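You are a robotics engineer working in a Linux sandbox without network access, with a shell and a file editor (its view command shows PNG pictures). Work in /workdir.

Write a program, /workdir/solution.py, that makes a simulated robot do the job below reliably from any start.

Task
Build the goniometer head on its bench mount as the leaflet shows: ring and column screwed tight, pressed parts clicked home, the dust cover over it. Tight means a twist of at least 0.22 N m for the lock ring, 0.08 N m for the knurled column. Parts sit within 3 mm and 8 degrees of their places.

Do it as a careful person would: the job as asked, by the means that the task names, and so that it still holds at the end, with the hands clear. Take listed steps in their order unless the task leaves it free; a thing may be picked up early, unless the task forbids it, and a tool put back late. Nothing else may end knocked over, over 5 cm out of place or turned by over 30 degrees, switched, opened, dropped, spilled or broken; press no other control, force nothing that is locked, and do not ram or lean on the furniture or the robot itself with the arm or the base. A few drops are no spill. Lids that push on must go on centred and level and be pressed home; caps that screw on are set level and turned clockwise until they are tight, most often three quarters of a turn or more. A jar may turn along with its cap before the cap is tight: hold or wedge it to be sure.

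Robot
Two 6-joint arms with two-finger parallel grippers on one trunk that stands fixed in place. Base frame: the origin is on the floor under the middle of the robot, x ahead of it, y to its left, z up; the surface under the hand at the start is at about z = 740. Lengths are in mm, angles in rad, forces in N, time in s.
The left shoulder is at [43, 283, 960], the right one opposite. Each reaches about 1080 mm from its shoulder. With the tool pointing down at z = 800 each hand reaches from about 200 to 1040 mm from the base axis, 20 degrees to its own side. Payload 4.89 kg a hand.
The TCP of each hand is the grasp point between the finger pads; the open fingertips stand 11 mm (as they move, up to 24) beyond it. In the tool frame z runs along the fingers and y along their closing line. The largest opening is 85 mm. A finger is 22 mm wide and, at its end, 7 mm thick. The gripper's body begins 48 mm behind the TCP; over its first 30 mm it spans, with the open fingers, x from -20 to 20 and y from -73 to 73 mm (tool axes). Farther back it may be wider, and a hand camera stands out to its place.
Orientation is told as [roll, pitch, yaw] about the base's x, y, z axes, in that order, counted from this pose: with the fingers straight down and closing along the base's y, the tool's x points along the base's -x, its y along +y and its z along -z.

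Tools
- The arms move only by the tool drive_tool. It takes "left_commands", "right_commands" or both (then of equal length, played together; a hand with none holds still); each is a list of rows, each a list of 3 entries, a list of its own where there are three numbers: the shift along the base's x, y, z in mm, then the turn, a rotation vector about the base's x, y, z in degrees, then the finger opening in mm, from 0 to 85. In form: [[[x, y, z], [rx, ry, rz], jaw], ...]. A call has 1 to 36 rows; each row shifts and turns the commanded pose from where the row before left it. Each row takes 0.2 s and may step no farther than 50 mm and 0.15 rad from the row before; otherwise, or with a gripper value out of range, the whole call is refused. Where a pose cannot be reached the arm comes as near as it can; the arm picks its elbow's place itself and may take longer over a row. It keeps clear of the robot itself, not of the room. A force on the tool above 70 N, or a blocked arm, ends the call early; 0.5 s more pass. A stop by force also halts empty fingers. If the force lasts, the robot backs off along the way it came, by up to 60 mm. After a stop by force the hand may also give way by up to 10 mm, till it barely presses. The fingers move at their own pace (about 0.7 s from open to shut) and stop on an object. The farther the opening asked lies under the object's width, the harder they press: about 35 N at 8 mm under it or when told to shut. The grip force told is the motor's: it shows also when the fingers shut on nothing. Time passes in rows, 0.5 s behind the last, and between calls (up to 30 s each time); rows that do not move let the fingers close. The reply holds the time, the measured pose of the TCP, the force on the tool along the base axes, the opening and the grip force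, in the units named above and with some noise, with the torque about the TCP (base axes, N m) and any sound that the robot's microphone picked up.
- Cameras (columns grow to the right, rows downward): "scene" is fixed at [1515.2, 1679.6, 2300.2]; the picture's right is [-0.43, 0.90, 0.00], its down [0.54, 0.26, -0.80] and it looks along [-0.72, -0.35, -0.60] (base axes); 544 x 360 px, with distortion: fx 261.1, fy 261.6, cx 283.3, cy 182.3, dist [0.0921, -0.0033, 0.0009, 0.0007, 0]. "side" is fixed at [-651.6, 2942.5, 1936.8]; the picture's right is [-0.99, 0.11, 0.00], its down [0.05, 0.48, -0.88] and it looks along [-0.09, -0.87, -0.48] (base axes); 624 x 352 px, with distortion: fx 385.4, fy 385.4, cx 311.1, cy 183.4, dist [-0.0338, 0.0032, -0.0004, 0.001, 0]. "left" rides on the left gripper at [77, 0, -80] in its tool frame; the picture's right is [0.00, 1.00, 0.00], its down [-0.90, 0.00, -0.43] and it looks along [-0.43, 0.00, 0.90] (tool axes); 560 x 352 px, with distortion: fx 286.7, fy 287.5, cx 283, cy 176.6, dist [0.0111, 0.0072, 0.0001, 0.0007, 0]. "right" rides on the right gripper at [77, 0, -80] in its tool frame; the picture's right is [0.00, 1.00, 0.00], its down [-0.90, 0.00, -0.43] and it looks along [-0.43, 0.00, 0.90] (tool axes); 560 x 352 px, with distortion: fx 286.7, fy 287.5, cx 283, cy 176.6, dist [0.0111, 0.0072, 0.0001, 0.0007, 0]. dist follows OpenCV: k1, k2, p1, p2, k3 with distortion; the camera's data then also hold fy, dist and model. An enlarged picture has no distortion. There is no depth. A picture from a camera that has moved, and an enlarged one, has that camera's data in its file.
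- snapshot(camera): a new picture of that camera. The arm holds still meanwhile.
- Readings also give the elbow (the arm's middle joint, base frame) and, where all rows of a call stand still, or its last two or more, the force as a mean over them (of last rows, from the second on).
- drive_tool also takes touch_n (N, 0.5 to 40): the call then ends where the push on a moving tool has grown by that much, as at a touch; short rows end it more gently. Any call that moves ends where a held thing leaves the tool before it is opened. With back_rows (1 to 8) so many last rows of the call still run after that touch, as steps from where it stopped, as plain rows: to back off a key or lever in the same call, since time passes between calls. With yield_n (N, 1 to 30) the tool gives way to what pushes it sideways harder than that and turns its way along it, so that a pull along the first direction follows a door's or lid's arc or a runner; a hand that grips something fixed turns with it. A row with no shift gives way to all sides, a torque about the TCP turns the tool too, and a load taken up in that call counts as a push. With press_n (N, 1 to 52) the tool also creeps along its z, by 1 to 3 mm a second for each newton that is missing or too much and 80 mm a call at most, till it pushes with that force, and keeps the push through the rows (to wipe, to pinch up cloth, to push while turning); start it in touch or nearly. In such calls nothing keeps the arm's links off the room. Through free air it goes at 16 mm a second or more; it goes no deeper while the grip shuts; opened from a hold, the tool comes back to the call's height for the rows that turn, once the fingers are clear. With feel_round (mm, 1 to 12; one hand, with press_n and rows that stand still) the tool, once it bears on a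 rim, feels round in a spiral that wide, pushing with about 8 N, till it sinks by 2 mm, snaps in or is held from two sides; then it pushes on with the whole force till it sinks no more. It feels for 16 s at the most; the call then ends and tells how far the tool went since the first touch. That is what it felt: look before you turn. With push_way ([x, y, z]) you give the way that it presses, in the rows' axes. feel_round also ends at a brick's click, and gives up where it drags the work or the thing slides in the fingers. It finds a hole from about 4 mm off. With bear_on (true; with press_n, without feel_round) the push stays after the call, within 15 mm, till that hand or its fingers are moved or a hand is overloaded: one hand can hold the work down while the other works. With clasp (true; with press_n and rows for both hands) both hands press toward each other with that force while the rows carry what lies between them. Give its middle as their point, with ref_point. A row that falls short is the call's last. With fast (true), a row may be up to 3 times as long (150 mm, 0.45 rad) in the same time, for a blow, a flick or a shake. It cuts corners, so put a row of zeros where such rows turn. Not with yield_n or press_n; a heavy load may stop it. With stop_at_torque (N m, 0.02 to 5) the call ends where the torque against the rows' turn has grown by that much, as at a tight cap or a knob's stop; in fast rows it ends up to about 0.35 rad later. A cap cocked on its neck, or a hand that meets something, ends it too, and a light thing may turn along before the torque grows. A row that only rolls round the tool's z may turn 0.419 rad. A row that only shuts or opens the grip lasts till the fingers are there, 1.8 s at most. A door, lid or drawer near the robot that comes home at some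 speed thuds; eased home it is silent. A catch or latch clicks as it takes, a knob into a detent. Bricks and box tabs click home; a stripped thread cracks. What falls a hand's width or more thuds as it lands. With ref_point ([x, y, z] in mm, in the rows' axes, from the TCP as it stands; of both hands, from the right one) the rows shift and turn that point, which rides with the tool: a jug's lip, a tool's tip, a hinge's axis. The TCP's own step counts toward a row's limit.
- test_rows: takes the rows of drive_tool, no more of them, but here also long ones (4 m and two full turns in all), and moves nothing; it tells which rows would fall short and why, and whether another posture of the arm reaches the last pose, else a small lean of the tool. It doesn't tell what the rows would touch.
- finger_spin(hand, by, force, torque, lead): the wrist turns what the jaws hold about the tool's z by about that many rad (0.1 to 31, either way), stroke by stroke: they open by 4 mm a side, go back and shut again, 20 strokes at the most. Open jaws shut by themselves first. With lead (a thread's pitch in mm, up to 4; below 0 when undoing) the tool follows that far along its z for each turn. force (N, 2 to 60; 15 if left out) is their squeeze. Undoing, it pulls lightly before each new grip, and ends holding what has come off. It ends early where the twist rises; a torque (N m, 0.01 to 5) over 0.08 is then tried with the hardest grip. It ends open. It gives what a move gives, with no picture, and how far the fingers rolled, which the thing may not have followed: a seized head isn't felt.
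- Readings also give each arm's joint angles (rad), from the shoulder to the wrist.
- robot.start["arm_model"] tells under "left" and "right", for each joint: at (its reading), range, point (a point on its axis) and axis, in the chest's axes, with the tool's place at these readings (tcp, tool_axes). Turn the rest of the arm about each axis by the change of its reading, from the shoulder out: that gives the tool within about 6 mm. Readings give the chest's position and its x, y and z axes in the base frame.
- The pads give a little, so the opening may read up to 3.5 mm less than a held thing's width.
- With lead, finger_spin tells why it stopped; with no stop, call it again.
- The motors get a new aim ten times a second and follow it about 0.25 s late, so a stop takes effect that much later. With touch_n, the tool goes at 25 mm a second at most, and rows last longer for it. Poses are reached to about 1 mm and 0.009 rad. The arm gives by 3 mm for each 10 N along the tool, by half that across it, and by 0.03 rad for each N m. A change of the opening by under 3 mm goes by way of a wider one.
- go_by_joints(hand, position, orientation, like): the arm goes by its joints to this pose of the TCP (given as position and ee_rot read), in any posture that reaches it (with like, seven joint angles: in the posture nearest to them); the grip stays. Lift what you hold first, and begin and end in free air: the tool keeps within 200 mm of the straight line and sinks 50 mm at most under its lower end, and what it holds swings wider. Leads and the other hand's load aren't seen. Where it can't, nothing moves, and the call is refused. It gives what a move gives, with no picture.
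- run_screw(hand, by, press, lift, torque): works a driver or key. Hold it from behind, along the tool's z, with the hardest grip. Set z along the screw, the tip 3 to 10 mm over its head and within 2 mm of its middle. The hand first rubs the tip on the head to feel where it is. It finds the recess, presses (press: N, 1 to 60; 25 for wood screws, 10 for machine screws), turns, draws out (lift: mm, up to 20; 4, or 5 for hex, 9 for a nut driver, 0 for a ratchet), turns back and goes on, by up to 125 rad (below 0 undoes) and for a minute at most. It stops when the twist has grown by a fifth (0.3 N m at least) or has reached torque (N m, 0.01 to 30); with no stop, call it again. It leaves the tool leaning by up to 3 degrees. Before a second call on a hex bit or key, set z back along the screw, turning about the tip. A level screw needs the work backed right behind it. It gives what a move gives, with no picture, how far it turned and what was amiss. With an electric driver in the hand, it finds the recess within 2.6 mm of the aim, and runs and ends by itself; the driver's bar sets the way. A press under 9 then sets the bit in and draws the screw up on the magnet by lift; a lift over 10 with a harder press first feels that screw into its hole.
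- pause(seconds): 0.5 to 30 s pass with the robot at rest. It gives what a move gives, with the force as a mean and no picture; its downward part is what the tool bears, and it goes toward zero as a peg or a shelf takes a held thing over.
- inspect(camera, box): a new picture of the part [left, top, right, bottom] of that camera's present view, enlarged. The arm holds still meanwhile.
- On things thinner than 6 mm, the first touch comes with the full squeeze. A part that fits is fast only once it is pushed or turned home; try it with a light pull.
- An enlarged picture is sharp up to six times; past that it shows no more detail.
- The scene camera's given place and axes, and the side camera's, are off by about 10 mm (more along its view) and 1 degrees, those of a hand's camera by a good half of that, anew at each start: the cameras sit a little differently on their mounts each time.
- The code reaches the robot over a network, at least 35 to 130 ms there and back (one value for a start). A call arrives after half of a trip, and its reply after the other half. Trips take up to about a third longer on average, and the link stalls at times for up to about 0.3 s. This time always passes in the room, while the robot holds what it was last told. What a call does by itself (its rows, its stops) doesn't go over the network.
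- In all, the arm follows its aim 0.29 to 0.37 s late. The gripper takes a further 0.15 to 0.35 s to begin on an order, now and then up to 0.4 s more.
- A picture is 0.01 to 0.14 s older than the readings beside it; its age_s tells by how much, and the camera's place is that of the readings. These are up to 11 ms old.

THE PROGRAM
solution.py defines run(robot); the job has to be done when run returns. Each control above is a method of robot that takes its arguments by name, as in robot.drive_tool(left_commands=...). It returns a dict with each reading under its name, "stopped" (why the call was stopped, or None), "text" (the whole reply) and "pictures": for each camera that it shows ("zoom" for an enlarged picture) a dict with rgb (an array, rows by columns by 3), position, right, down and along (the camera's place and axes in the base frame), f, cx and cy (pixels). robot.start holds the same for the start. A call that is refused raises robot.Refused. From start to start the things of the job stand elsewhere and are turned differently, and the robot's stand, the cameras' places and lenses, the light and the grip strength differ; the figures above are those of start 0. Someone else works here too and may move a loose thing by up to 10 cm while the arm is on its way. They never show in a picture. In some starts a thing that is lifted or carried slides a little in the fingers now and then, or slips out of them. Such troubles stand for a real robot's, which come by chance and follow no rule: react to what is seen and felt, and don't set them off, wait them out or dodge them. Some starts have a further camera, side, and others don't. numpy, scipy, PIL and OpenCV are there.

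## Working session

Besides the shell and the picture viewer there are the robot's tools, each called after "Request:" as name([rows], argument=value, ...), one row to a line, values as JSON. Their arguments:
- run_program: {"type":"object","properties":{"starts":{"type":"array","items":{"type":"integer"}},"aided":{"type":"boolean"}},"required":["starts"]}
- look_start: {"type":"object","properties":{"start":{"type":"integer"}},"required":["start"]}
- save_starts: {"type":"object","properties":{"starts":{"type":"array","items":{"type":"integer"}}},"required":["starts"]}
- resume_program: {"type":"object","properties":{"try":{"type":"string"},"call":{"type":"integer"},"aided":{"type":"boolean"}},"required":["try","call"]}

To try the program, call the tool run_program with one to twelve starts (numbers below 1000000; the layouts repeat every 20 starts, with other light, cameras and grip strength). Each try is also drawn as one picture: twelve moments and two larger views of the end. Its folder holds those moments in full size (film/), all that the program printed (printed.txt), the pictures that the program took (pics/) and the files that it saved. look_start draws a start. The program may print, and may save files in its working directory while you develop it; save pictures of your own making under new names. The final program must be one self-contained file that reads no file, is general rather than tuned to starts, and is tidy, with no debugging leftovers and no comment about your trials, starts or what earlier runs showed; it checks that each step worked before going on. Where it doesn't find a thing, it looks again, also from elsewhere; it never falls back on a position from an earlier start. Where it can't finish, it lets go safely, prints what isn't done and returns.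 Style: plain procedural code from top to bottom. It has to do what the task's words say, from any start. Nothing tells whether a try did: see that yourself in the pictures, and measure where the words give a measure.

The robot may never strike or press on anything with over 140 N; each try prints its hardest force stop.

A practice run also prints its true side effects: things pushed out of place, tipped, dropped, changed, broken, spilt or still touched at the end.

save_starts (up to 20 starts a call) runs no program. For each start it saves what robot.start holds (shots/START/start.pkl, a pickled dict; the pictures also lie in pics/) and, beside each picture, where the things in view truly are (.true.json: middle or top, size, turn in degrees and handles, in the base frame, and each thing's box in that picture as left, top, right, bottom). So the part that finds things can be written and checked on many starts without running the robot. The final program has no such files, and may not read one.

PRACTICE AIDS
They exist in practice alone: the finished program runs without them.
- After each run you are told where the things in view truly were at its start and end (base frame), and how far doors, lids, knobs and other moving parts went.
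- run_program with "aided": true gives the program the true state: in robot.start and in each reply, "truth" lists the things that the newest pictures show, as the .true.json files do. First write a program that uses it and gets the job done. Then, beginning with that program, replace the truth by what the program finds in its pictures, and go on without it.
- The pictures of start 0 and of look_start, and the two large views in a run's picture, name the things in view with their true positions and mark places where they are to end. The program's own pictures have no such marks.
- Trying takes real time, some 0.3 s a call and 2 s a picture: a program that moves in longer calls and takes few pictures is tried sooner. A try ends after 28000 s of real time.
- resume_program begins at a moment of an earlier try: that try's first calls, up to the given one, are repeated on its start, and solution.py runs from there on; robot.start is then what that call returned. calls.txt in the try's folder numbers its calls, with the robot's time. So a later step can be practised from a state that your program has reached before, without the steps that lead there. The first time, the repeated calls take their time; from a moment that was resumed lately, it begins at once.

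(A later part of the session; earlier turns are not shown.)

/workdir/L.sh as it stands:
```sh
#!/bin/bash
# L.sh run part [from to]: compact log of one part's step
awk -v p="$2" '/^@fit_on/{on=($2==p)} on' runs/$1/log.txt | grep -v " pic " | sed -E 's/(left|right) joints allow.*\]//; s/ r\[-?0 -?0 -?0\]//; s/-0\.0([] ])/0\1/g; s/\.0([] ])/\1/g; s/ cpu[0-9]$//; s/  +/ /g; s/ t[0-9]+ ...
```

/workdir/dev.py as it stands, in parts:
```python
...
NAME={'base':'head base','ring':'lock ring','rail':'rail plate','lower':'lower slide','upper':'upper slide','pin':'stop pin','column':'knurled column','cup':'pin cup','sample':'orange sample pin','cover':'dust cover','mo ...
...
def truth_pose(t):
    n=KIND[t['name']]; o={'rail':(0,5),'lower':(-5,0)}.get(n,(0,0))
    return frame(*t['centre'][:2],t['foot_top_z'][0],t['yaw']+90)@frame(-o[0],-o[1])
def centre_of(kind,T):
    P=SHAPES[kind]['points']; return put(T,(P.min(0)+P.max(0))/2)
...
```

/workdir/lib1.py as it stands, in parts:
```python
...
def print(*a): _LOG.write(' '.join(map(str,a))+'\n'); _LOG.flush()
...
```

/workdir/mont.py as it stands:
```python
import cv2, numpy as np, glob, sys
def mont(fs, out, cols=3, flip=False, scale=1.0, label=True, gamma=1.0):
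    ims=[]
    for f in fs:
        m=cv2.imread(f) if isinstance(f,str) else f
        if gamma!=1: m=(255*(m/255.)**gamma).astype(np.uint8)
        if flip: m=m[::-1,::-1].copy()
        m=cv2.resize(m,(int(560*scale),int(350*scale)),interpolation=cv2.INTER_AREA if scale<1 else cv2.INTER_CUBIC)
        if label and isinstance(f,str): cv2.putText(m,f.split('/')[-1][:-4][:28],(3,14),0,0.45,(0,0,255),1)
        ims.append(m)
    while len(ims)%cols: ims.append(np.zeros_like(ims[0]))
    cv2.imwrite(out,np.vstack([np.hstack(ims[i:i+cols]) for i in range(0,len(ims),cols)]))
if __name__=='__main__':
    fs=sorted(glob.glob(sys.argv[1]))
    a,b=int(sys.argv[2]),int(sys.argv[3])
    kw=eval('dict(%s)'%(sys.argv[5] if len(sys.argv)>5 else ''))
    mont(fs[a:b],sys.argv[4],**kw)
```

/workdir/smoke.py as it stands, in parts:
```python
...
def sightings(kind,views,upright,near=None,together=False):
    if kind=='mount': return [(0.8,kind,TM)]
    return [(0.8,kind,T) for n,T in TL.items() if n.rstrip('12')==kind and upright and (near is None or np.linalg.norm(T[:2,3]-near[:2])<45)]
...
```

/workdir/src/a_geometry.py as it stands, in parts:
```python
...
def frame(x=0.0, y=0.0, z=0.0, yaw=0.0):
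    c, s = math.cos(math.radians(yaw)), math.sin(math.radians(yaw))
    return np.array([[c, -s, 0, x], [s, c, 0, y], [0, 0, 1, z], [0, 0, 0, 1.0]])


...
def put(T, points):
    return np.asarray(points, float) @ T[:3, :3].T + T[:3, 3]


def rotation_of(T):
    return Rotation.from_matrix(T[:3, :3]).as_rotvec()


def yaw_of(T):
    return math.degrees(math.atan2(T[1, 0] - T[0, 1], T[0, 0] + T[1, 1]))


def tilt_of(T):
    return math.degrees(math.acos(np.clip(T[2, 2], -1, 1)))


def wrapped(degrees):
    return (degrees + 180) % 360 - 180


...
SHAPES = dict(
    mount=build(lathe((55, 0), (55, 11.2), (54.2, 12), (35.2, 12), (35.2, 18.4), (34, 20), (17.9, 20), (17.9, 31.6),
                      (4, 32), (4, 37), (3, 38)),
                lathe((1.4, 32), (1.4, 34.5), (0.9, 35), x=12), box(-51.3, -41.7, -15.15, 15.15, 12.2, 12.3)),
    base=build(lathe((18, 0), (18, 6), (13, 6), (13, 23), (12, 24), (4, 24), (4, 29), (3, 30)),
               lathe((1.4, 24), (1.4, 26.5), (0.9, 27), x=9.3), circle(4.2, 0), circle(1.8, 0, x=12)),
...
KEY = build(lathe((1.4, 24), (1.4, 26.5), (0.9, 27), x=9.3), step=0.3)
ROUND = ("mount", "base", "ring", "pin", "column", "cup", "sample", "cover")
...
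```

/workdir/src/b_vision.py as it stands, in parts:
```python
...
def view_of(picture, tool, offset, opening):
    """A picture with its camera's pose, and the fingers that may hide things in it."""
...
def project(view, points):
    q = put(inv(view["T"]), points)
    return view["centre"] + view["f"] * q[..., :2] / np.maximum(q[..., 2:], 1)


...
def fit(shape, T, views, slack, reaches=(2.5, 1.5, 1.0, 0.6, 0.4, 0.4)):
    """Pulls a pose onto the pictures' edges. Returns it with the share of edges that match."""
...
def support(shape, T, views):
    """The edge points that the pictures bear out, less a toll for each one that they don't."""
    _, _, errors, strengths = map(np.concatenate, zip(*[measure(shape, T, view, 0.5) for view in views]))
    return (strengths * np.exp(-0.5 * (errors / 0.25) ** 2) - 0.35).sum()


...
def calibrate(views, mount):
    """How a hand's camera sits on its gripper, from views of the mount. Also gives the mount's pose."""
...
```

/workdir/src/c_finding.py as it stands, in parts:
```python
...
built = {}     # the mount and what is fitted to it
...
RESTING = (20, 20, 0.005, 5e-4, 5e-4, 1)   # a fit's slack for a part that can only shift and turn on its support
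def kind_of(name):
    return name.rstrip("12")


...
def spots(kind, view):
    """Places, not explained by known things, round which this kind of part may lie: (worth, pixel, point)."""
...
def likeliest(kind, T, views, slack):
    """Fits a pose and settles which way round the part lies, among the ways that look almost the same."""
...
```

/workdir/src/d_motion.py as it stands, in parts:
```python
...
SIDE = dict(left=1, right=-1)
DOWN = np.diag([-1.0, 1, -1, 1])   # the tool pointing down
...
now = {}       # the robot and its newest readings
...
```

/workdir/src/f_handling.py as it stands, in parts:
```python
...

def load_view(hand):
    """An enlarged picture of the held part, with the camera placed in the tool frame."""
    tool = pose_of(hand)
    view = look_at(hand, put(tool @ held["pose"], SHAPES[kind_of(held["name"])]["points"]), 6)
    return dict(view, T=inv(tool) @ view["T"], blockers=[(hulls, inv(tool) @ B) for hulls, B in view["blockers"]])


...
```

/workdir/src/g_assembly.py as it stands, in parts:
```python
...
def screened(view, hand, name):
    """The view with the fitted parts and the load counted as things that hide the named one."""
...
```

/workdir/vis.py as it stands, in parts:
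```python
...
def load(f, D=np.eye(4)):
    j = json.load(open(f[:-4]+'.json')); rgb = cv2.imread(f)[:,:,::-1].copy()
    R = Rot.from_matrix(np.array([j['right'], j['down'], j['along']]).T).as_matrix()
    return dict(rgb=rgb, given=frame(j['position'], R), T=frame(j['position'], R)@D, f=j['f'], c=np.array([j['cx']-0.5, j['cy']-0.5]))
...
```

```bash
cd /workdir && for p in pin1 upper pin2; do ./L.sh 015_start25 $p | grep -v "@\|=identify\|j85\|r3 d\[[-0-9. ]*\] j0 P\|l3 d\[[-0-9. ]*\] j0 P.*F\[[-0-1. ]*[-0-9.]* [-0-9.]*\]" | awk '/=pick/{on=1} on' | cut -c1-200 | sed -E 's/mount \[.*\| //' | cut -c1-130; done
```

```text
 =pick True held [-3.5 -0.2 44.6] [0 -0.2 0] ERR[0.8 0.3 0.7] dyaw-173 tilt0/1
 #628 l21 d[-93.2 -167 72.9] r[0 0 -83] j0 P[6 -20.1 37.5] F[0.7 0.7 1.4] Mz0.01 op12.0/36 
 ~ [0.84, 0.85, 0.79, 0.83]
 =check_load held [-3.9 -0.1 46.3] [0 3 0] ERR[0.6 -2.2 -1.3] dyaw-173.9 tilt3/1
 ~ [0.63, 0.0, 0.71, 0.67]
 =measure_head lower [620.9 -37.4 813] y-5.1 t0.1 ERR[-0.1 0 1.5] dyaw-0.1 tilt0/0
 #631 l3 d[-4.7 24.1 0] r[-3 -1 0] j0 P[-0.3 1.1 36.4] F[0.5 0.1 0.7] Mz-0.01 op12.0/36 
 #632 l5 d[0 0 -20.5] j0 P[-0.4 1.8 16.3] F[-0.1 -0.7 0.1] Mz0.01 op12.0/36 
 #633 l3 d[0.4 -0.9 -1.3] j0 P[0.1 1.1 15.6] F[0.7 0.8 -0.3] Mz0.00 op12.0/36 
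 #634 l4 d[0 0 -7] j0 touch_n=3 P[0.1 0.7 7.3] F[-0.4 0.8 -0.5] Mz0.05 op12.0/36 
 #635 l2 d[-0.2 -1.1 0] j0 P[0.5 -0.2 7.2] F[0.3 -0.3 0.7] Mz0.02 op12.0/36 
 #636 l3 d[0 0 -0.6] j0 P[0.5 -0.2 6.5] F[0.9 -0.5 -1.1] Mz-0.02 op12.0/36 
 #637 l3 d[-0.5 0.2 1.5] j0 P[-0.3 -0.7 7.3] F[0.2 0.2 0.6] Mz-0.01 op12.0/35 
 #638 l3 d[0.3 0.5 0.5] j0 P[-0.6 -0.8 8.2] F[-0.3 -0.1 -0.3] Mz0.00 op12.0/36 
 #640 l3 d[-0.7 -0.6 -0.4] j0 P[0.4 -0.3 8.3] F[0.7 -0.5 0.1] Mz-0.04 op12.0/36 
 #641 l3 d[-0.3 0.2 -0.2] j0 P[-0.9 -0.1 7.4] F[0.3 -1 0.1] Mz0.01 op12.0/36 
 #642 l7 d[0 0 -8.6] j0 touch_n=3 P[0 0 1.5] F[1.1 -1.3 -1.1] Mz0.02 op12.0/36 TOUCH
 #643 l8 j0 press_n=14 P[0.5 -0.3 -3.6] F[-1.8 1.7 14.2] Mz0.01 op12.0/36 heard: snap
 #645 l3 d[0.1 -0.2 1.2] j0 P[0.4 -0.2 -3.4] F[3.4 -1.9 0] Mz0.06 op12.0/36 
 #646 l3 d[0.5 -0.3 0] j0 P[0.4 -0.3 -3.5] F[1.3 -0.8 0.7] Mz0.01 op12.0/36 
 =insert True
 #647 l1 j19 > [620.9 -10.9 849.6] F[0.2 1.1 -1] Mz0.02 op18.9/0 
 #648 l5 d[-0.4 1.2 24] j19 > [620.5 -10.1 874.6] F[0 -0.3 -0.4] Mz0.04 op18.9/0 
 ~ [0.65, 0.0, 0.49, 0.58]
 =measure_head lower [620.9 -37.4 813] y-5.1 t0.1 ERR[-0.1 0 1.5] dyaw-0.1 tilt0/0
 ~ [0.67, 0.67, 0.46, 0.45, 0.45]
 =where_on_head [0 0 -1.9] truth: ERR[-0.1 -1.6 2] dyaw-98.1 tilt0/2
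=fit_on True
 =pick True held [0 0 31.6] [0 -0.3 0.1] ERR[0.5 -0.9 0.2] dyaw0.1 tilt0/0
 #664 l23 d[-115.1 -273.5 77.8] r[-0 0 128] j0 P[0.1 30.3 24.3] F[0 0.1 -0.3] Mz0.00 op30.0/36 
 ~ [0.85, 0.85, 0.67, 0.85]
 =check_load held [0 0 31.6] [0 -0.3 0.1] ERR[-0.4 0.7 0.3] dyaw0.1 tilt0/0
 ~ [0.76, 0.0, 0.49, 0.56]
 =measure_head pin1 [621.7 -16.5 807] y-5.2 t0.1 ERR[-0.3 -1.5 2] dyaw-98.2 tilt0/2
 #667 l4 d[-35.8 -26.8 0] j0 P[-33.3 1.2 25] F[-0.2 -0.3 0.1] Mz-0.02 op30.0/36 
 #668 l5 d[0 0 -22] j0 P[-33.6 0.9 2.6] F[0.3 -0.1 -0.4] Mz-0.01 op30.0/36 
 #670 l5 d[0 0 -2.6] j0 touch_n=3 P[-32.8 -0.6 -0.8] F[0.5 -0.2 -0.2] Mz-0.01 op30.0/36 
 #671 l7 d[10.8 -1 0] j0 P[-26.5 0.3 1.7] F[-13.3 3.1 3.3] Mz0.08 op30.0/35 
 #673 l3 d[-1.5 0.4 -0.4] j0 P[-28.9 0.8 -0.3] F[-7.5 2.2 -1.6] Mz0.07 op30.0/36 
 #674 l3 d[-1.1 0.3 -0.7] j0 P[-29 0.7 -0.2] F[-3.1 -0.5 -1.1] Mz0.07 op30.0/36 
 #675 l2 d[-5 0.4 0] j0 P[-32 0.8 0] F[-0.3 0.2 0.3] Mz0.01 op30.0/36 
 #676 l11 d[34.5 26.3 24.7] j0 P[0.9 29 25.2] F[-0.7 0.7 0.2] Mz0.00 op30.0/35 
 ~ [0.85, 0.85, 0.78, 0.67]
 =check_load held [0 0 31.6] [0 -0.3 0.1] ERR[0.1 1.4 0.2] dyaw0.1 tilt0/0
 ~ [0.74, 0.0, 0.5, 0.57]
 =measure_head pin1 [623.9 -15.1 807] y-7.4 t0.1 ERR[-0.1 -1.1 2] dyaw-98.4 tilt0/2
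 #679 l4 d[-34.1 -24.1 0] r[-0 0 -2] j0 P[-32.6 -0.7 25.3] F[0 -0.1 0.3] Mz-0.02 op30.0/36 
 #680 l5 d[0 0 -22] j0 P[-32.1 -1.1 2.7] F[0.3 0.8 -0.2] Mz0.00 op30.0/36 
 #682 l3 d[0.2 -0.4 0.2] j0 P[-33.6 0.4 3.6] F[-0.2 -0.6 -0.8] Mz0.02 op30.0/36 
 #683 l3 d[0.4 -0.3 -0.5] j0 P[-32.9 -0.3 2.4] F[-0.2 1 -0.6] Mz-0.01 op30.0/36 
 #684 l6 d[0 0 -3.9] j0 touch_n=3 P[-33.1 -0.2 -0.9] F[-0.4 -0.5 0.3] Mz-0.05 op30.0/36 
 #685 l7 d[11 -1.4 0] j0 P[-21.4 0.5 -1.6] F[0.3 1.4 -0.2] Mz0.03 op30.0/36 
 #686 l6 d[7.3 -1 0] j0 P[-13.5 0.5 -1.4] F[0.4 2.2 -2] Mz0.02 op30.0/36 
 #688 l6 d[6.8 -0.9 0] j0 P[-6.5 0.7 -1.8] F[-0.7 2 -0.8] Mz0.04 op30.0/36 
 #689 l5 d[4 -0.5 0] j0 P[-3.1 0.7 -1.6] F[-0.6 3.7 0.2] Mz-0.02 op30.0/36 
 #691 l4 d[2 -0.3 0] j0 P[-1.6 0.9 -1.7] F[-1.2 2.8 -0.7] Mz0.01 op30.0/35 
 #692 l4 d[1.6 -0.2 0] j0 P[0 0.6 -1.7] F[-0.6 2.3 0.5] Mz0.00 op30.0/36 
 #693 l4 d[1 -0.1 0] j0 P[0.1 0.5 -1.7] F[-2.8 1.6 0.7] Mz0.03 op30.0/36 
 #694 l4 d[1.8 -0.2 0] j0 P[0.3 0.5 -1.7] F[-7.1 3.8 1] Mz-0.01 op30.0/36 
 #695 l3 d[-1.1 0.6 0.4] j0 P[0.3 0.5 -1.7] F[-3.7 2 -1.8] Mz0.03 op30.0/36 
 #696 l3 d[-0.6 0.3 -0.8] j0 P[0.3 0.6 -1.7] F[-3.4 0.7 0.7] Mz0.00 op30.0/36 
 #697 l3 d[-0.5 0.1 0.3] j0 P[0.3 0.6 -1.7] F[-3.2 -0.1 0] Mz0.02 op30.0/36 
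 =slide_on True
 #698 l1 j37 > [623.2 -34.5 855] F[0 0.7 -0.4] Mz-0.01 op36.7/0 
 #699 l4 d[0 0.1 24] j37 > [623.2 -34.5 878.8] F[0.3 0.8 -0.3] Mz0.00 op36.7/0 
 ~ [0.67, 0.0, 0.59, 0.45]
 =measure_head pin1 [624.3 -15.3 807] y-7.6 t0.1 ERR[0.3 -1.3 2] dyaw-98.6 tilt0/2
 ~ [0.78, 0.46, 0.4, 0.33, 0.42, 0.3, 0.31, 0.26, 0.21, 0.16, 0.26, 0.24]
 =where_on_head [-0.5 0 0] truth: ERR[0.3 -0.1 2] dyaw-0.6 tilt0/0
=fit_on True
 =pick True held [0 -0.4 44.8] [-0.1 -0.4 0] ERR[0.8 -0.5 -0.3] dyaw146 tilt0/2
 #719 r13 d[-77.4 83.3 86.1] r[-0 0 -18] j0 P[20.3 3.4 40] F[0.4 0.4 -0.2] Mz0.02 op11.9/35 
 ~ [0.73, 0.73, 0.83, 0.72]
 =check_load held [2.2 0.4 40.1] [-0.2 -3.8 0] ERR[-2.3 0.3 4.8] dyaw146.4 tilt3/2
 ~ [0.63, 0.0, 0.71, 0.62, 0.74]
 =measure_head upper [621.9 -36 825] y-7.2 t0.1 ERR[-0.1 0 2] dyaw-0.2 tilt0/0
 #722 r3 d[-17.2 0.6 0] r[0 3 -0] j0 P[-1.6 0.6 44.5] F[0.5 0 0.3] Mz0.01 op11.9/36 
 #723 r6 d[0 0 -28] j0 P[-0.7 -0.3 16.4] F[0 -0.1 -0.3] Mz0.00 op11.9/36 
 #727 r4 d[0 0 -7] j0 touch_n=3 P[-1.4 -0.6 8.9] F[-0.8 1.4 2.6] Mz0.01 op11.9/35 
 #728 r2 d[1.2 0 0.7] j0 P[-1.3 -0.7 8.7] F[-4.5 1.1 2.4] Mz-0.01 op11.9/36 
 #729 r3 j0 P[-1.2 -0.6 8.7] F[-3.5 1.5 2.7] Mz-0.01 op11.9/35 
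 #734 r7 d[0 0 -9.1] j0 touch_n=3 P[-0.2 0.1 7.8] F[-6.4 0.7 2.3] Mz-0.05 op12.0/36 TOUCH
 #735 r8 j0 press_n=14 P[-0.3 0.6 6.1] F[-11.5 0.8 12.9] Mz-0.05 op12.0/36 
 ~ [0.78, 0.78, 0.85, 0.87]
 =check_load held [0.4 -0.3 45.7] [-0.3 2.3 0] ERR[1.7 -0.8 -1.4] dyaw148.3 tilt7/5
 =insert True
 #739 r1 j19 > [606.9 -32.8 865.2] F[-0.1 0.1 -0.6] Mz0.00 op18.8/0 
 #740 r5 d[2 -0.2 23.9] j19 > [609 -33 890.1] F[0.2 -0.7 -0.5] Mz0.01 op18.8/0 
 ~ [0.62, 0.0, 0.66, 0.55, 0.61]
 =measure_head upper [622.7 -36 825] y-7.1 t0.1 ERR[-0.3 0 2] dyaw-0.1 tilt0/0
 ~ [0.73, 0.74, 0.67, 0.66, 0.65]
 =where_on_head [0 0 2.4] truth: ERR[0.1 -0.5 -1] dyaw163.8 tilt0/3
 #743 r5 d[10.8 -1.1 5.3] r[0 0 -4] j0 > [605.3 -33.1 894.9] F[0.2 0.3 0.1] Mz-0.02 op0.0/29 
 #744 r7 d[0 0 -20] j0 touch_n=4 > [604.7 -34.4 874.1] F[0.1 -0.8 -0.5] Mz-0.01 op0.0/29 
 #745 r4 d[0 0 -6] j0 touch_n=3 > [604.6 -34.3 874] F[0.3 0.7 0.6] Mz0.00 op0.0/26 TOUCH
 #746 r8 j0 press_n=24 > [604.3 -33.1 870.3] F[-6.1 -2.7 25.3] Mz0.03 op0.0/25 heard: snap
 #747 r5 d[0 0 25] j0 > [604.2 -34.6 884.4] F[0.1 -1 -0.3] Mz-0.03 op0.0/29 
 =nudge_home None
 ~ [0.63, 0.0, 0.63, 0.55, 0.62]
 =measure_head upper [622.6 -35.3 825] y-7.2 t0.1 ERR[-0.4 -0.3 2] dyaw-0.2 tilt0/0
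 ~ [0.64, 0.64, 0.4, 0.39, 0.38]
 =where_on_head [0 0 -0.7] truth: ERR[0.9 -0.2 2] dyaw163.8 tilt0/1
=fit_on True
```

```bash
cd /workdir && for p in cup sample; do ./L.sh 015_start25 $p | grep -v "@\|j85\|r3 d\[[-0-9. ]*\] j0 P\|l3 d\[[-0-9. ]*\] j0 P.*F\[[-0-1. ]*[-0-9.]* [-0-9.]*\]" | cut -c1-200 | sed -E 's/mount \[.*\| //' | cut -c1-130; done | tail -42
cat > rp.py <<'E'
from dev import *
from PIL import Image
def pics(run):
    P=pickle.load(open(f'/workdir/runs/{run}/pics.pkl','rb'))
    for p in P: p['run']=run
    return P
def view(p,seat=None):
    rgb=np.array(Image.open(f"/workdir/runs/{p['run']}/pics/{p['n']:03d}_zoom.png").convert('RGB'))
    return view_of(dict(rgb=rgb,f=p['f'],cx=p['cx'],cy=p['cy']),p['tool'],p['seating'] if seat is None else seat,p['opening'])
def restore(p):
    for k in ('scenery','built','loose','held'): globals()[k].clear(); globals()[k].update(p['state'][k])
def tr(p,kind,near=None):
    ts=[t for t in p['truth'] or [] if t['name']==NAME[kind_of(kind)]]
    return min(ts,key=lambda t:0 if near is None else norm(t['centre']-near[:3])) if ts else None
E
cat > q1.py <<'E'
from rp import *
for run in sys.argv[1:]:
    last=None; o=[]
    for p in pics(run):
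        h=p['state']['held']
        if h and 'load_view' in p['by']:
            t=tr(p,h['name'],p['tool'][:3,3]); 
            if not t: continue
            c=put(inv(p['tool']),t['centre'])
            if 'pick' in p['by']: last=c; o.append('|'+h['name'])
            elif norm(c-last)>1.6 or t['tilt']>3: o.append('#%d %s t%d'%(p['n'],(c-last).round(1),t['tilt']))
    print(run,' '.join(o))
E
python3 q1.py 015_start19 015_start22 015_start25 015_start30
```

```text
 #853 r8 j0 press_n=14 P[0.9 0.2 -2] F[0 -0.7 13.2] Mz0.00 op18.3/36 heard: snap
 =insert True
 #856 r1 j25 > [622.4 -35.7 885.1] F[0.1 0.2 -0.5] Mz0.01 op24.7/0 
 #857 r5 d[0.2 0 24] j25 > [621.2 -36.3 909.3] F[0.5 -0.4 1.3] Mz0.01 op24.7/0 
 ~ [0.59, 0.0, 0.64, 0.77, 0.64, 0.41]
 =measure_head column [622 -35.7 837] y-8.9 t0.1 ERR[0 0.2 2] dyaw159.1 tilt0/0
 ~ [0.58, 0.61, 0.44, 0.44, 0.39]
 =where_on_head [0 0 0] truth: ERR[0 0.2 2] dyaw8.1 tilt0/0
=fit_on True
 =identify sample [570.3 -281.4 760] y-4.4 ERR[0.3 -0.4 -0.5] dyaw-4.4 tilt0/0
 =plan None
 =plan None
 =plan right w12+12 tip[0 0 6.2] yaw3/7 lean0/0
 #864 r10 d[-30.4 28.2 -159.5] r[0 0 3] j24 > [569.9 -282.1 824.6] F[0.8 0.5 -0.4] Mz0.00 op23.8/0 
 ~ [0.83, 0.83]
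 #866 r4 d[0.7 0.2 -26] j24 > [569.8 -282.3 798.1] F[0.4 -0.5 0.6] Mz-0.03 op23.8/0 
 #867 r3 d[1.3 1.1 6.4] j24 > [571.1 -280.6 804.3] F[0.1 -0.2 -0.2] Mz0.01 op23.8/0 
 #868 r3 d[0 -0.5 0.1] j24 > [571.1 -280.6 804.2] F[0.8 0.7 0.2] Mz-0.04 op23.8/0 
 #869 r3 d[0 -0.5 0.2] j24 > [571.5 -281.3 805] F[-0.1 0.4 -0.6] Mz0.03 op23.8/0 
 #870 r6 d[0 0 -14] j24 touch_n=4 > [571.2 -281.3 791.3] F[-0.4 -0.6 -0.3] Mz0.00 op23.8/0 
 #871 r1 j0 > [571.5 -281.1 790.4] F[0.2 0.8 0.1] Mz-0.01 op12.0/36 
 ~ [0.72, 0.79]
 #873 r5 d[0 0 24] j0 > [571.6 -282.2 814.9] F[1.2 1.3 -0.1] Mz-0.02 op12.0/35 
 =pick True held [-0.4 -0.2 30.4] [0.1 -1.9 0] ERR[1.6 -0.4 0] dyaw-4.4 tilt2/0
 #874 r15 d[-130.9 41.5 -22.6] r[-0 2 4] j0 > [440.6 -240.1 793.4] F[0.7 0.6 1.4] Mz0.01 op12.0/36 
 ~ [0.82, 0.69, 0.82, 0.82]
 =check_load held [0.1 -0.2 30.3] [0 4.4 0] ERR[1.6 -0.3 -0.5] dyaw-4.1 tilt6/2
 #876 r4 d[-2.8 -0.4 -16.1] r[1 -6 -0] j0 > [438.9 -240.3 776.6] F[-0.4 0.2 -1] Mz0.04 op12.0/36 
 #877 r9 d[0 0 -9] j0 touch_n=2.5 > [438.5 -240.4 770.7] F[0.3 -0.1 0.2] Mz-0.02 op12.0/36 TOUCH
 #878 r1 j19 > [438.5 -240.3 770.7] F[0.4 0.8 1.1] Mz0.04 op19.3/0 
 #879 r5 d[-1.7 -0.2 23.9] j19 > [436.7 -240 794.6] F[0.6 0.2 0.1] Mz-0.02 op19.3/0 
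 =put_down None
 =set_aside True cpu10
 #880 r4 d[0 0 155.4] j19 > [435.6 -239.5 949.8] F[0 0.3 -0.4] Mz0.00 op19.3/0 
 =identify None
 =survey cover [719.5 -255.2 749.3] y0 t0.2 | sample [439 -239.9 740] y-6.3 
 =identify None
 =survey cover [720.6 -255.3 748.6] y0 t0.4 
 =survey cover [720.1 -254.4 749.3] y0.1 t0.7 
!fit_on LookupError('sample')
=back_off None
END calls 963
015_start19 |base |base #177 [0.3 0.4 0.3] t4 #180 [-0.   0.1  0.4] t4 #196 [0.3 0.  0.4] t5 #211 [ 0.4  0.  -0.4] t4 #219 [ 1.   0.1 -0.4] t4 #223 [ 0.4 -0.3 -0.5] t4 |base
015_start22 |base #85 [-0.  -1.   0.5] t4 |base #165 [ 0.2 -0.2  0.1] t4 #192 [ 1.5 -0.4 -0.6] t3 |base |base |base |base |base #597 [-0.2 -0.2 -0.2] t4 #611 [-0.   0.4 -0.1] t4 #622 [-0.6  0.1 -0.2] t5 #625 [ 0.1 -0.7 -0.2] t5 |base #693 [-0.1  0.9 -0.2] t4 #711 [-0.1  0.2 -1. ] t5 |base #783 [-0.1 -0.3  0.1] t4 #797 [ 0.6 -0.3 -0.3] t7
015_start25 |base #75 [ 0.3 -0.3 -0.2] t4 |ring |rail |lower |lower |lower |lower |pin1 |upper |pin2 #738 [ 0.6  0.3 -0.4] t5 |column |cup |sample
015_start30 |base |base |base |base
```

```bash
cd /workdir && cat > q2.py <<'E'
from rp import *
import os
def recal(run):
    f=f'/workdir/runs/{run}/cal.pkl'
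    if os.path.exists(f): return pickle.load(open(f,'rb'))
    P=pics(run); out={}; m=None
    for hand in SIDE:
        Q=[p for p in P if 'calibrate_camera' in p['by'] and p['hand']==hand][:6]
        if m is None: m=Q[0]['state']['built']['mount']; m=frame(*m[:2,3],748,yaw_of(m))
        D,m,match=calibrate([view(p) for p in Q],m); out[hand]=Q[0]['seating']@D
        print(run,hand,D[:3,3],np.degrees(rotation_of(D)),m[:3,3],round(yaw_of(m),2),round(match,2))
    pickle.dump(out,open(f,'wb')); return out
if __name__=='__main__':
  for run in sys.argv[1:]:
    C=recal(run); o=[]
    for p in pics(run):
        h=p['state']['held']
        if h and 'load_view' in p['by'] and 'pick' in p['by']:
            v=view(p,C[p['hand']]); t=tr(p,h['name'],p['tool'][:3,3]); k=kind_of(h['name'])
            T=p['tool']@h['pose']; T=frame(*(t['centre']-centre_of(k,T))[:2])@T
            T=frame(*T[:2,3],t['foot_top_z'][0],yaw_of(T))
            A,m=fit(SHAPES[k],T,[v],(2,2,0.002,1e-4,1e-4,0.1))
            B,m2=fit(SHAPES[k],T,[v],(2,2,2,1e-4,0.2,0.1))
            if k=='base': A=likeliest(k,A,[v],RESTING)[0]
            o.append('%s %s y%.0f m%.2f free %s t%.1f'%(k,(centre_of(k,A)-t['centre']).round(1),wrapped(yaw_of(A)-t['yaw']-90) if k not in ROUND[2:] else 0,m,(centre_of(k,B)-t['centre']).round(1),tilt_of(B)))
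    print('\n'.join(o))
E
export OMP_NUM_THREADS=1 OPENBLAS_NUM_THREADS=1; python3 q2.py 015_start19 015_start22 015_start25 015_start30
```

```text
Traceback (most recent call last):
  File "/workdir/q2.py", line 15, in <module>
    C=recal(run); o=[]
  File "/workdir/q2.py", line 10, in recal
    D,m,match=calibrate([view(p) for p in Q],m); out[hand]=Q[0]['seating']@D
                         ~~~~^^^
  File "/workdir/rp.py", line 8, in view
    rgb=np.array(Image.open(f"/workdir/runs/{p['run']}/pics/{p['n']:03d}_zoom.png").convert('RGB'))
                 ~~~~~~~~~~^^^^^^^^^^^^^^^^^^^^^^^^^^^^^^^^^^^^^^^^^^^^^^^^^^^^^^^^
FileNotFoundError: [Errno 2] No such file or directory: '/workdir/runs/015_start19/pics/027_zoom.png'
```

```bash
cd /workdir && ls runs/015_start19/pics | grep png | tr '\n' ' '; ls runs/015_start25/pics | grep png | tr '\n' ' '; grep " pic " runs/015_start19/log.txt | cut -c1-12 | tr -d ' ' | tr '\n' ' '; du -sh runs/015_start25; df -h /workdir | tail -1
```

```text
000_left.png 000_right.png 000_scene.png 000_side.png 003_zoom.png 004_zoom.png 005_zoom.png 006_zoom.png 007_zoom.png 008_zoom.png 009_zoom.png 010_zoom.png 011_zoom.png 012_zoom.png 016_zoom.png 017_zoom.png 018_zoom.png 019_zoom.png 020_zoom.png 021_zoom.png 022_zoom.png 023_zoom.png 024_zoom.png 025_zoom.png 029_zoom.png 031_zoom.png 034_zoom.png 036_zoom.png 039_zoom.png 041_zoom.png 045_zoom.png 048_zoom.png 050_zoom.png 053_zoom.png 055_zoom.png 058_zoom.png 062_zoom.png 065_zoom.png 068_zoom.png 071_zoom.png 074_zoom.png 077_zoom.png 079_zoom.png 090_zoom.png 094_zoom.png 095_zoom.png 107_zoom.png 110_zoom.png 111_zoom.png 126_zoom.png 129_zoom.png 130_zoom.png 141_zoom.png 145_zoom.png 146_zoom.png 161_zoom.png 165_zoom.png 175_zoom.png 177_zoom.png 180_zoom.png 182_zoom.png 184_zoom.png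 190_zoom.png 193_zoom.png 194_zoom.png 205_zoom.png 208_zoom.png 209_zoom.png 222_zoom.png 226_zoom.png 227_zoom.png 239_zoom.png 242_zoom.png 243_zoom.png 251_zoom.png 255_zoom.png 265_zoom.png 267_zoom.png 269_zoom.png 274_zoom.png 000_left.png 000_right.png 000_scene.png 000_side.png 003_zoom.png 004_zoom.png 005_zoom.png 006_zoom.png 007_zoom.png 009_zoom.png 010_zoom.png 011_zoom.png 012_zoom.png 013_zoom.png 017_zoom.png 018_zoom.png 019_zoom.png 020_zoom.png 021_zoom.png 022_zoom.png 023_zoom.png 024_zoom.png 025_zoom.png 026_zoom.png 030_zoom.png 032_zoom.png 035_zoom.png 037_zoom.png 040_zoom.png 042_zoom.png 046_zoom.png 049_zoom.png 051_zoom.png 054_zoom.png 056_zoom.png 059_zoom.png 062_zoom.png 064_zoom.png 067_zoom.png 075_zoom.png 079_zoom.png 080_zoom.png 089_zoom.png 094_zoom.png 098_zoom.png 1000_zoom.png 1001_zoom.png 1002_zoom.png 1003_zoom.png 1004_zoom.png 1007_zoom.png 1008_zoom.png 1009_zoom.png 100_zoom.png 1010_zoom.png 1011_zoom.png 1012_zoom.png 1013_zoom.png 1014_zoom.png 1015_zoom.png 1016_zoom.png 102_zoom.png 109_zoom.png 113_zoom.png 114_zoom.png 126_zoom.png 130_zoom.png 131_zoom.png 139_zoom.png 144_zoom.png 228_zoom.png 230_zoom.png 232_zoom.png 238_zoom.png 240_zoom.png 242_zoom.png 244_zoom.png 247_zoom.png 249_zoom.png 253_zoom.png 254_zoom.png 255_zoom.png 256_zoom.png 257_zoom.png 258_zoom.png 259_zoom.png 260_zoom.png 261_zoom.png 262_zoom.png 265_zoom.png 266_zoom.png 267_zoom.png 268_zoom.png 269_zoom.png 270_zoom.png 271_zoom.png 272_zoom.png 273_zoom.png 274_zoom.png 278_zoom.png 280_zoom.png 282_zoom.png 289_zoom.png 293_zoom.png 294_zoom.png 306_zoom.png 310_zoom.png 312_zoom.png 314_zoom.png 321_zoom.png 324_zoom.png 325_zoom.png 345_zoom.png 346_zoom.png 366_zoom.png 368_zoom.png 391_zoom.png 400_zoom.png 402_zoom.png 404_zoom.png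 411_zoom.png 414_zoom.png 415_zoom.png 437_zoom.png 438_zoom.png 458_zoom.png 459_zoom.png 483_zoom.png 492_zoom.png 494_zoom.png 496_zoom.png 502_zoom.png 505_zoom.png 506_zoom.png 522_zoom.png 523_zoom.png 543_zoom.png 544_zoom.png 566_zoom.png 576_zoom.png 578_zoom.png 580_zoom.png 586_zoom.png 589_zoom.png 590_zoom.png 610_zoom.png 611_zoom.png 634_zoom.png 635_zoom.png 655_zoom.png 662_zoom.png 664_zoom.png 667_zoom.png 669_zoom.png 674_zoom.png 677_zoom.png 678_zoom.png 698_zoom.png 700_zoom.png 703_zoom.png 705_zoom.png 711_zoom.png 714_zoom.png 715_zoom.png 726_zoom.png 727_zoom.png 751_zoom.png 754_zoom.png 756_zoom.png 758_zoom.png 767_zoom.png 770_zoom.png 771_zoom.png 789_zoom.png 793_zoom.png 800_zoom.png 802_zoom.png 804_zoom.png 806_zoom.png 815_zoom.png 818_zoom.png 819_zoom.png 828_zoom.png 832_zoom.png 887_zoom.png 889_zoom.png 891_zoom.png 895_zoom.png 898_zoom.png 899_zoom.png 913_zoom.png 915_zoom.png 917_zoom.png 919_zoom.png 926_zoom.png 929_zoom.png 936_zoom.png 938_zoom.png 941_zoom.png 942_zoom.png 943_zoom.png 944_zoom.png 945_zoom.png 946_zoom.png 947_zoom.png 948_zoom.png 949_zoom.png 950_zoom.png 953_zoom.png 954_zoom.png 955_zoom.png 956_zoom.png 957_zoom.png 958_zoom.png 959_zoom.png 960_zoom.png 961_zoom.png 962_zoom.png 965_zoom.png 968_zoom.png 971_zoom.png 972_zoom.png 973_zoom.png 974_zoom.png 975_zoom.png 976_zoom.png 977_zoom.png 978_zoom.png 979_zoom.png 980_zoom.png 983_zoom.png 984_zoom.png 985_zoom.png 986_zoom.png 987_zoom.png 988_zoom.png 989_zoom.png 990_zoom.png 991_zoom.png 992_zoom.png 995_zoom.png 996_zoom.png 997_zoom.png 998_zoom.png 999_zoom.png #3picleft #4picleft #5picleft #6picleft #7picleft #8picrigh #9picrigh #10picrig #11picrig #12picrig #15piclef #16piclef #17piclef #18piclef #19piclef #20picrig #21picrig #22picrig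 #23picrig #24picrig #27picle #29picle #31picle #33picle #35picle #37picle #40picri #42picri #44picri #46picri #48picri #50picri #53picle #55picle #57picle #59picle #61picle #63picle #65picle #74picle #77picl #78picl #89picl #92picl #93picl #106pic #109pic #110pic #120pic #123pic #124pic #137pic #141pic #150picl #152picl #154picl #156picl #158picl #163picl #166pic #167pic #177pic #180pic #181pic #193pic #196pic #197pic #208pic #211pic #212pic #219pic #223pic #232picl #234picl #236picl #241picl 57M	runs/015_start25
/dev/vda        252G  2.6G   79G   4% /
```

```bash
cd /workdir && python3 - <<'E'
s=open('rp.py').read()
s=s.replace("    for p in P: p['run']=run\n","    F=sorted(glob.glob(f'/workdir/runs/{run}/pics/*_zoom.png'),key=lambda f:int(f.split('/')[-1].split('_')[0]))\n    for p,f in zip(P,F): p['run']=run; p['file']=f\n")
s=s.replace("""f"/workdir/runs/{p['run']}/pics/{p['n']:03d}_zoom.png\"""","p['file']")
open('rp.py','w').write(s)
E
export OMP_NUM_THREADS=1 OPENBLAS_NUM_THREADS=1; python3 q2.py 015_start19 015_start22 015_start25 015_start30; tail -2 runs/015_start19/calls.txt; tail -1 runs/015_start19/log.txt
```

```text
015_start19 left [ 2.61 -4.25 -8.47] [-0.03  0.12  0.36] [619.98 -30.17 748.  ] -0.05 0.59
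015_start19 right [-0.68  3.98 -4.97] [ 0.05 -0.21 -0.41] [619.94 -29.95 748.  ] -0.14 0.58
base [0.3 0.1 0. ] y-0 m0.70 free [0.  0.1 0.6] t2.5
base [ 0.5 -0.2  0. ] y1 m0.69 free [-0.  -0.3  0.8] t0.5
base [ 0.3 -0.3  0. ] y0 m0.70 free [-0.  -0.3  0.4] t2.2
015_start22 left [ 1.45 -1.88  1.54] [-0.14  0.29 -0.32] [570.04 -30.16 748.  ] -0.09 0.61
015_start22 right [1.16 4.66 0.14] [-0.34 -0.15 -0.22] [569.97 -29.92 748.  ] -0.12 0.61
base [ 0.3 -0.7  0. ] y-1 m0.65 free [ 0.3 -0.7  0.1] t2.4
base [-0.1 -0.4  0. ] y0 m0.69 free [-0.2 -0.3  0.1] t2.4
base [ 0.6 -0.5  0. ] y-1 m0.68 free [-0.  -0.4  0.4] t1.9
base [0.2 0.2 0. ] y2 m0.66 free [0.2 0.2 0.1] t2.4
base [-0.1  0.3  0. ] y1 m0.68 free [-0.   0.3  0.2] t2.2
base [-0.   0.1  0. ] y0 m0.65 free [ 0.   0.1 -0.1] t2.5
base [ 0.  -0.1  0. ] y-0 m0.72 free [ 0.5 -0.1 -0.2] t1.8
base [0.3 0.5 0. ] y1 m0.70 free [ 0.7  0.7 -0.7] t0.8
base [ 0.5 -0.  -0. ] y2 m0.70 free [ 0.5  0.  -0.1] t0.3
015_start25 left [-0.97  6.51  1.79] [0.54 0.45 0.42] [619.89 -30.03 748.  ] -0.02 0.59
015_start25 right [ 1.62  5.6  -6.74] [-0.36  0.92  0.15] [620.02 -29.91 748.  ] -0.11 0.61
base [ 0.1 -0.5  0. ] y-5 m0.66 free [ 0.3 -0.5 -0.3] t3.0
ring [-0.   0.3  0.5] y0 m0.65 free [ 0.3  0.3 -0.3] t0.6
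rail [-0.4  0.7 -0. ] y1 m0.62 free [-0.3  0.9 -0.4] t0.9
lower [-0.5  0.1  0.5] y0 m0.69 free [-0.   0.5 -0.5] t0.8
lower [-0.2 -0.1  0.5] y0 m0.69 free [ 0.4  0.3 -0.5] t0.6
lower [-0.6  0.8  0.5] y-0 m0.67 free [-0.2  1.2 -0.4] t0.9
lower [-0.5  0.6 -0.5] y-0 m0.69 free [-0.2  0.9 -1.3] t1.0
pin [-0.3  0.1 -0. ] y0 m0.79 free [ 2.   0.6 -3.6] t1.5
upper [-0.5  0.1 -0. ] y-0 m0.70 free [ 0.  -0.2 -1.3] t0.6
pin [-0.3  0.2 -0. ] y0 m0.67 free [ 1.8  0.  -3.4] t1.7
column [0.2 0.2 0. ] y0 m0.84 free [-0.2  0.4  0.7] t0.4
cup [ 0.3 -0.1 -0. ] y0 m0.68 free [ 1.8 -0.2 -2.1] t1.4
sample [ 0.6 -0.3 -0.5] y0 m0.67 free [ 3.3 -0.2 -4. ] t6.8
015_start30 left [ -2.24   6.03 -11.06] [-0.37 -0.16  0.55] [670.    20.46 748.  ] -0.11 0.59
015_start30 right [-0.6   2.18  4.35] [ 0.26  0.27 -0.2 ] [669.85  20.28 748.  ] 0.06 0.59
base [ 0.3  0.1 -0. ] y7 m0.65 free [0.1 0.1 0.6] t2.7
base [0.4 0.1 0. ] y7 m0.74 free [-0.2  0.   0.4] t3.9
base [ 0.3  0.1 -0. ] y4 m0.67 free [ 1.3 -0.8 -1.3] t5.5
base [ 1.1 -0.3 -0. ] y-112 m0.56 free [ 2.8 -0.8 -2.9] t1.9
244 484.6 s drive_tool
245 485.5 s drive_tool
END t486 calls 245
```

```bash
cd /workdir && cat mont.py | head -20; cat > q3.py <<'E'
from q2 import *
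ims=[]
for run in sys.argv[1:]:
    C=recal(run); n=0
    for p in pics(run):
        if p['cur']=='base' and ('identify' in p['by'] or 'pick' in p['by']):
            t=tr(p,'base')
            if not t: continue
            v=view(p,C[p['hand']]); T=truth_pose(t); T=fit(SHAPES['base'],T,[v],(2,2,0.002,1e-4,1e-4,1e-4))[0]
            w=np.array([support(KEY,T@frame(yaw=y),[v]) for y in range(-180,180,2)]); b=w.argmax(); far=np.abs((np.arange(180)-b+90)%180-90)>10
            c=project(v,put(T,[0,0,24])); r=16*v['f']/put(inv(v['T'])@T,[0,0,24])[2]
            M=np.array([[110/r,0,110-c[0]*110/r],[0,110/r,110-c[1]*110/r]])
            im=cv2.warpAffine(v['rgb'][:,:,::-1].copy(),M,(220,220),flags=cv2.INTER_CUBIC)
            cv2.putText(im,'%d %.0f/%.0f'%(b*2-180,w[b],w[far].max()),(2,14),0,0.5,(0,0,255),1)
            ims.append(im); n+=1
            if n==6: break
    ims+=[0*ims[0]]*(6-n)
cv2.imwrite('v/a.png',np.vstack([np.hstack(ims[i:i+6]) for i in range(0,len(ims),6)]))
E
python3 q3.py 015_start19 015_start22 015_start25 015_start30
```

```text
import cv2, numpy as np, glob, sys
def mont(fs, out, cols=3, flip=False, scale=1.0, label=True, gamma=1.0):
    ims=[]
    for f in fs:
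        m=cv2.imread(f) if isinstance(f,str) else f
        if gamma!=1: m=(255*(m/255.)**gamma).astype(np.uint8)
        if flip: m=m[::-1,::-1].copy()
        m=cv2.resize(m,(int(560*scale),int(350*scale)),interpolation=cv2.INTER_AREA if scale<1 else cv2.INTER_CUBIC)
        if label and isinstance(f,str): cv2.putText(m,f.split('/')[-1][:-4][:28],(3,14),0,0.45,(0,0,255),1)
        ims.append(m)
    while len(ims)%cols: ims.append(np.zeros_like(ims[0]))
    cv2.imwrite(out,np.vstack([np.hstack(ims[i:i+cols]) for i in range(0,len(ims),cols)]))
if __name__=='__main__':
    fs=sorted(glob.glob(sys.argv[1]))
    a,b=int(sys.argv[2]),int(sys.argv[3])
    kw=eval('dict(%s)'%(sys.argv[5] if len(sys.argv)>5 else ''))
    mont(fs[a:b],sys.argv[4],**kw)
```

View /workdir/v/a.png

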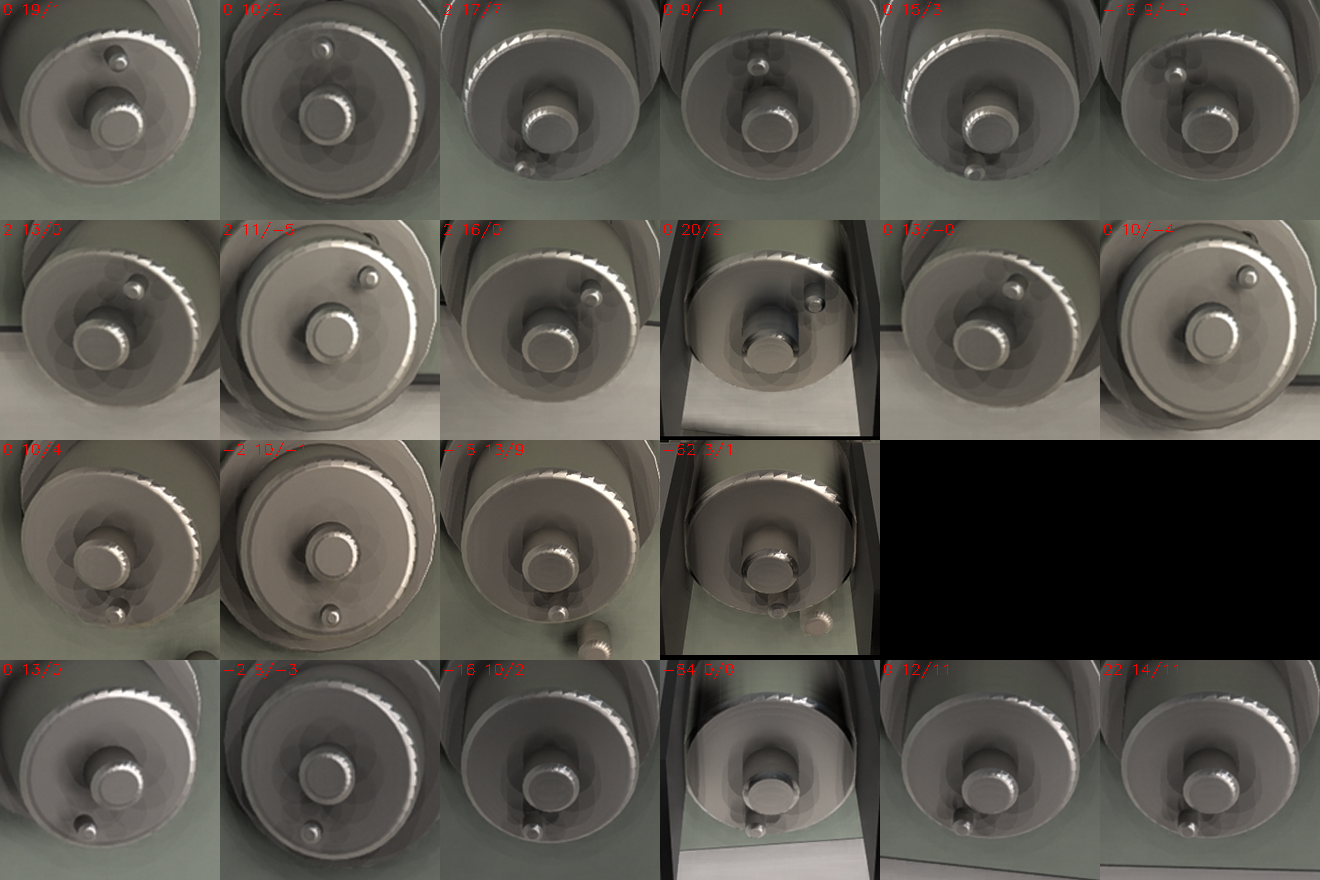

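```bash
cd /workdir && cat > q4.py <<'E'
from q2 import *
run='015_start25'; C=recal(run); P=pics(run)
for i,p in enumerate(P):
    if 'measure_head' in p['by'] and (p['cur']!='lower' or p['n']>580):
        restore(p); v=view(p,C[p['hand']]); hand=p['hand']
        for n in built: built[n]=frame(*built[n][:2,3],built[n][2,3]-2,yaw_of(built[n]))
        now[hand+'_position']=p['tool'][:3,3]; now[hand+'_ee_rot']=Rotation.from_matrix((p['tool']@DOWN)[:3,:3]).as_euler('xyz')
        M,m=fit(SHAPES['mount'],built['mount'],[screened(v,hand,'mount')],(20,20,0.005,1e-4,1e-4,0.1))
        o='%s %d %s y%d M%s %.1f m%.2f'%(p['cur'],p['n'],hand[0],yaw_of(p['tool']@DOWN),(M[:2,3]-tr(p,'mount')['centre'][:2]).round(1),wrapped(yaw_of(M)-tr(p,'mount')['yaw']-90),m)
        for n in built:
            if n in('mount','ring','pin1','pin2'): continue
            T,m=fit(SHAPES[n],frame(*M[:2,3],built[n][2,3],yaw_of(built[n])),[screened(v,hand,n)],(2,2,0.002,1e-4,1e-4,0.05),(1.5,1,0.6,0.4,0.4))
            t=tr(p,n)
            if m>0.2: o+=' |%s %s %s m%.2f'%(n[:3],(T[:2,3]-M[:2,3]).round(1),'%.1f'%wrapped(yaw_of(T)-t['yaw']-90) if t and n not in ROUND else '',m)
        print(o)
E
export OMP_NUM_THREADS=1 OPENBLAS_NUM_THREADS=1; python3 q4.py
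cat > q5.py <<'E'
from q2 import *
run='015_start25'; C=recal(run); P=pics(run)
Q=[p for p in P if p['cur']=='sample' and 'identify' in p['by']]
print([p['n'] for p in Q])
restore(Q[3]); V=[view(p) for p in Q[2:4]][::-1]
pt=np.array([439,-240,748.])
print([(round(w,2),q) for w,_,q in spots('sample',V[0])], sightings('sample',V,True,pt,True)[:2])
mont([Q[i]['file'] for i in (0,1,2,3)],'v/a.png',cols=4,scale=0.5)
E
python3 q5.py
```

```text
base 67 r y-2 M[-0.2 -0. ] -0.1 m0.65
base 79 r y-2 M[-0.4  0. ] -0.1 m0.58
ring 96 l y1 M[ 0. -0.] -0.1 m0.69 |bas [-0. -0.]  m0.73
ring 111 l y0 M[-0.4 -0.1] -0.1 m0.66 |bas [-0.1 -0. ]  m0.71
ring 123 l y1 M[ 0.3 -0.1] -0.6 m0.52 |bas [ 0.3 -0. ]  m0.36
rail 261 r y1 M[0.  0.1] -0.1 m0.78 |bas [ 0.2 -0.2]  m0.79
rail 273 r y-1 M[-0.2 -0.1] -0.2 m0.61
lower 588 l y84 M[0.3 0.4] 0.3 m0.71 |rai [-0.1 -0.7] -0.1 m0.62
lower 608 l y84 M[0.1 0.1] 0.3 m0.60 |rai [-0.1 -1. ] -0.1 m0.39
lower 615 l y-5 M[0.1 0.2] 0.2 m0.56 |rai [ 0.1 -1. ] -0.1 m0.36
pin1 630 l y-79 M[ 0.1 -0.2] 0.4 m0.63 |rai [-0.1 -1. ] -0.0 m0.72 |low [ 0.8 -0.3] -0.1 m0.67
pin1 650 l y-79 M[ 0.3 -0.2] 0.4 m0.66 |rai [-0.3 -0.8] -0.2 m0.49 |low [ 0.6 -0.2] -0.1 m0.58
upper 666 l y85 M[0.3 0.1] 0.3 m0.76 |rai [-0.2 -0.6] 0.2 m0.50 |low [ 0.3 -0.5] -0.3 m0.58
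upper 678 l y85 M[ 0.3 -0.3] 0.2 m0.73 |rai [ 0.4 -0.6] 1.6 m0.42 |low [ 0.7 -0.5] -0.3 m0.57
upper 701 l y82 M[ 0.3 -0.7] 0.2 m0.67 |rai [-0.3 -0.6] 0.7 m0.60 |low [ 1.1 -0.4] -0.7 m0.44
pin2 721 r y-3 M[ 0.2 -0.3] 0.2 m0.63 |rai [-0.  -1.3] -0.2 m0.69 |low [ 0.1 -0.4] -0.2 m0.58 |upp [ 0.7 -0.7] -0.2 m0.74
pin2 742 r y-3 M[ 0.5 -0.8] 0.3 m0.61 |rai [-0.1 -1. ] 0.0 m0.67 |low [ 0.9 -0.4] -0.2 m0.57 |upp [ 0.3 -0.2] -0.1 m0.61
pin2 749 r y-7 M[ 0.  -0.6] 0.2 m0.62 |rai [-0. -1.] 0.2 m0.63 |low [-1.  -0.1] -0.4 m0.45 |upp [0.6 0.2] -0.2 m0.62
column 768 r y6 M[ 0.3 -0.5] 0.2 m0.67 |rai [-0.1 -1.3] -0.1 m0.73 |low [ 1.2 -0.4] -0.4 m0.69 |upp [0.6 0. ] -0.2 m0.81
column 780 r y6 M[ 0.4 -0.5] 0.2 m0.61 |rai [-0.1 -1.3] -0.2 m0.78 |low [-0.2  0.1] 0.7 m0.48 |upp [ 0.  -0.2] 0.4 m0.56
cup 846 r y5 M[0.6 0.4] -0.0 m0.66 |rai [-0.1 -1.1] -0.4 m0.61 |low [ 0.9 -0.3] -0.1 m0.60 |upp [-0.2 -0. ] -0.2 m0.72 |col [-0.3 -0.2]  m0.67
cup 859 r y1 M[0.3 0.3] -0.1 m0.58 |rai [-0.1 -1.1] -0.9 m0.63 |low [-0.3  0.1] 0.3 m0.58 |upp [-0.3  0.2] 0.2 m0.67 |col [-0.2 -0.1]  m0.41
[861, 863, 882, 884, 911, 913]
[] []
```

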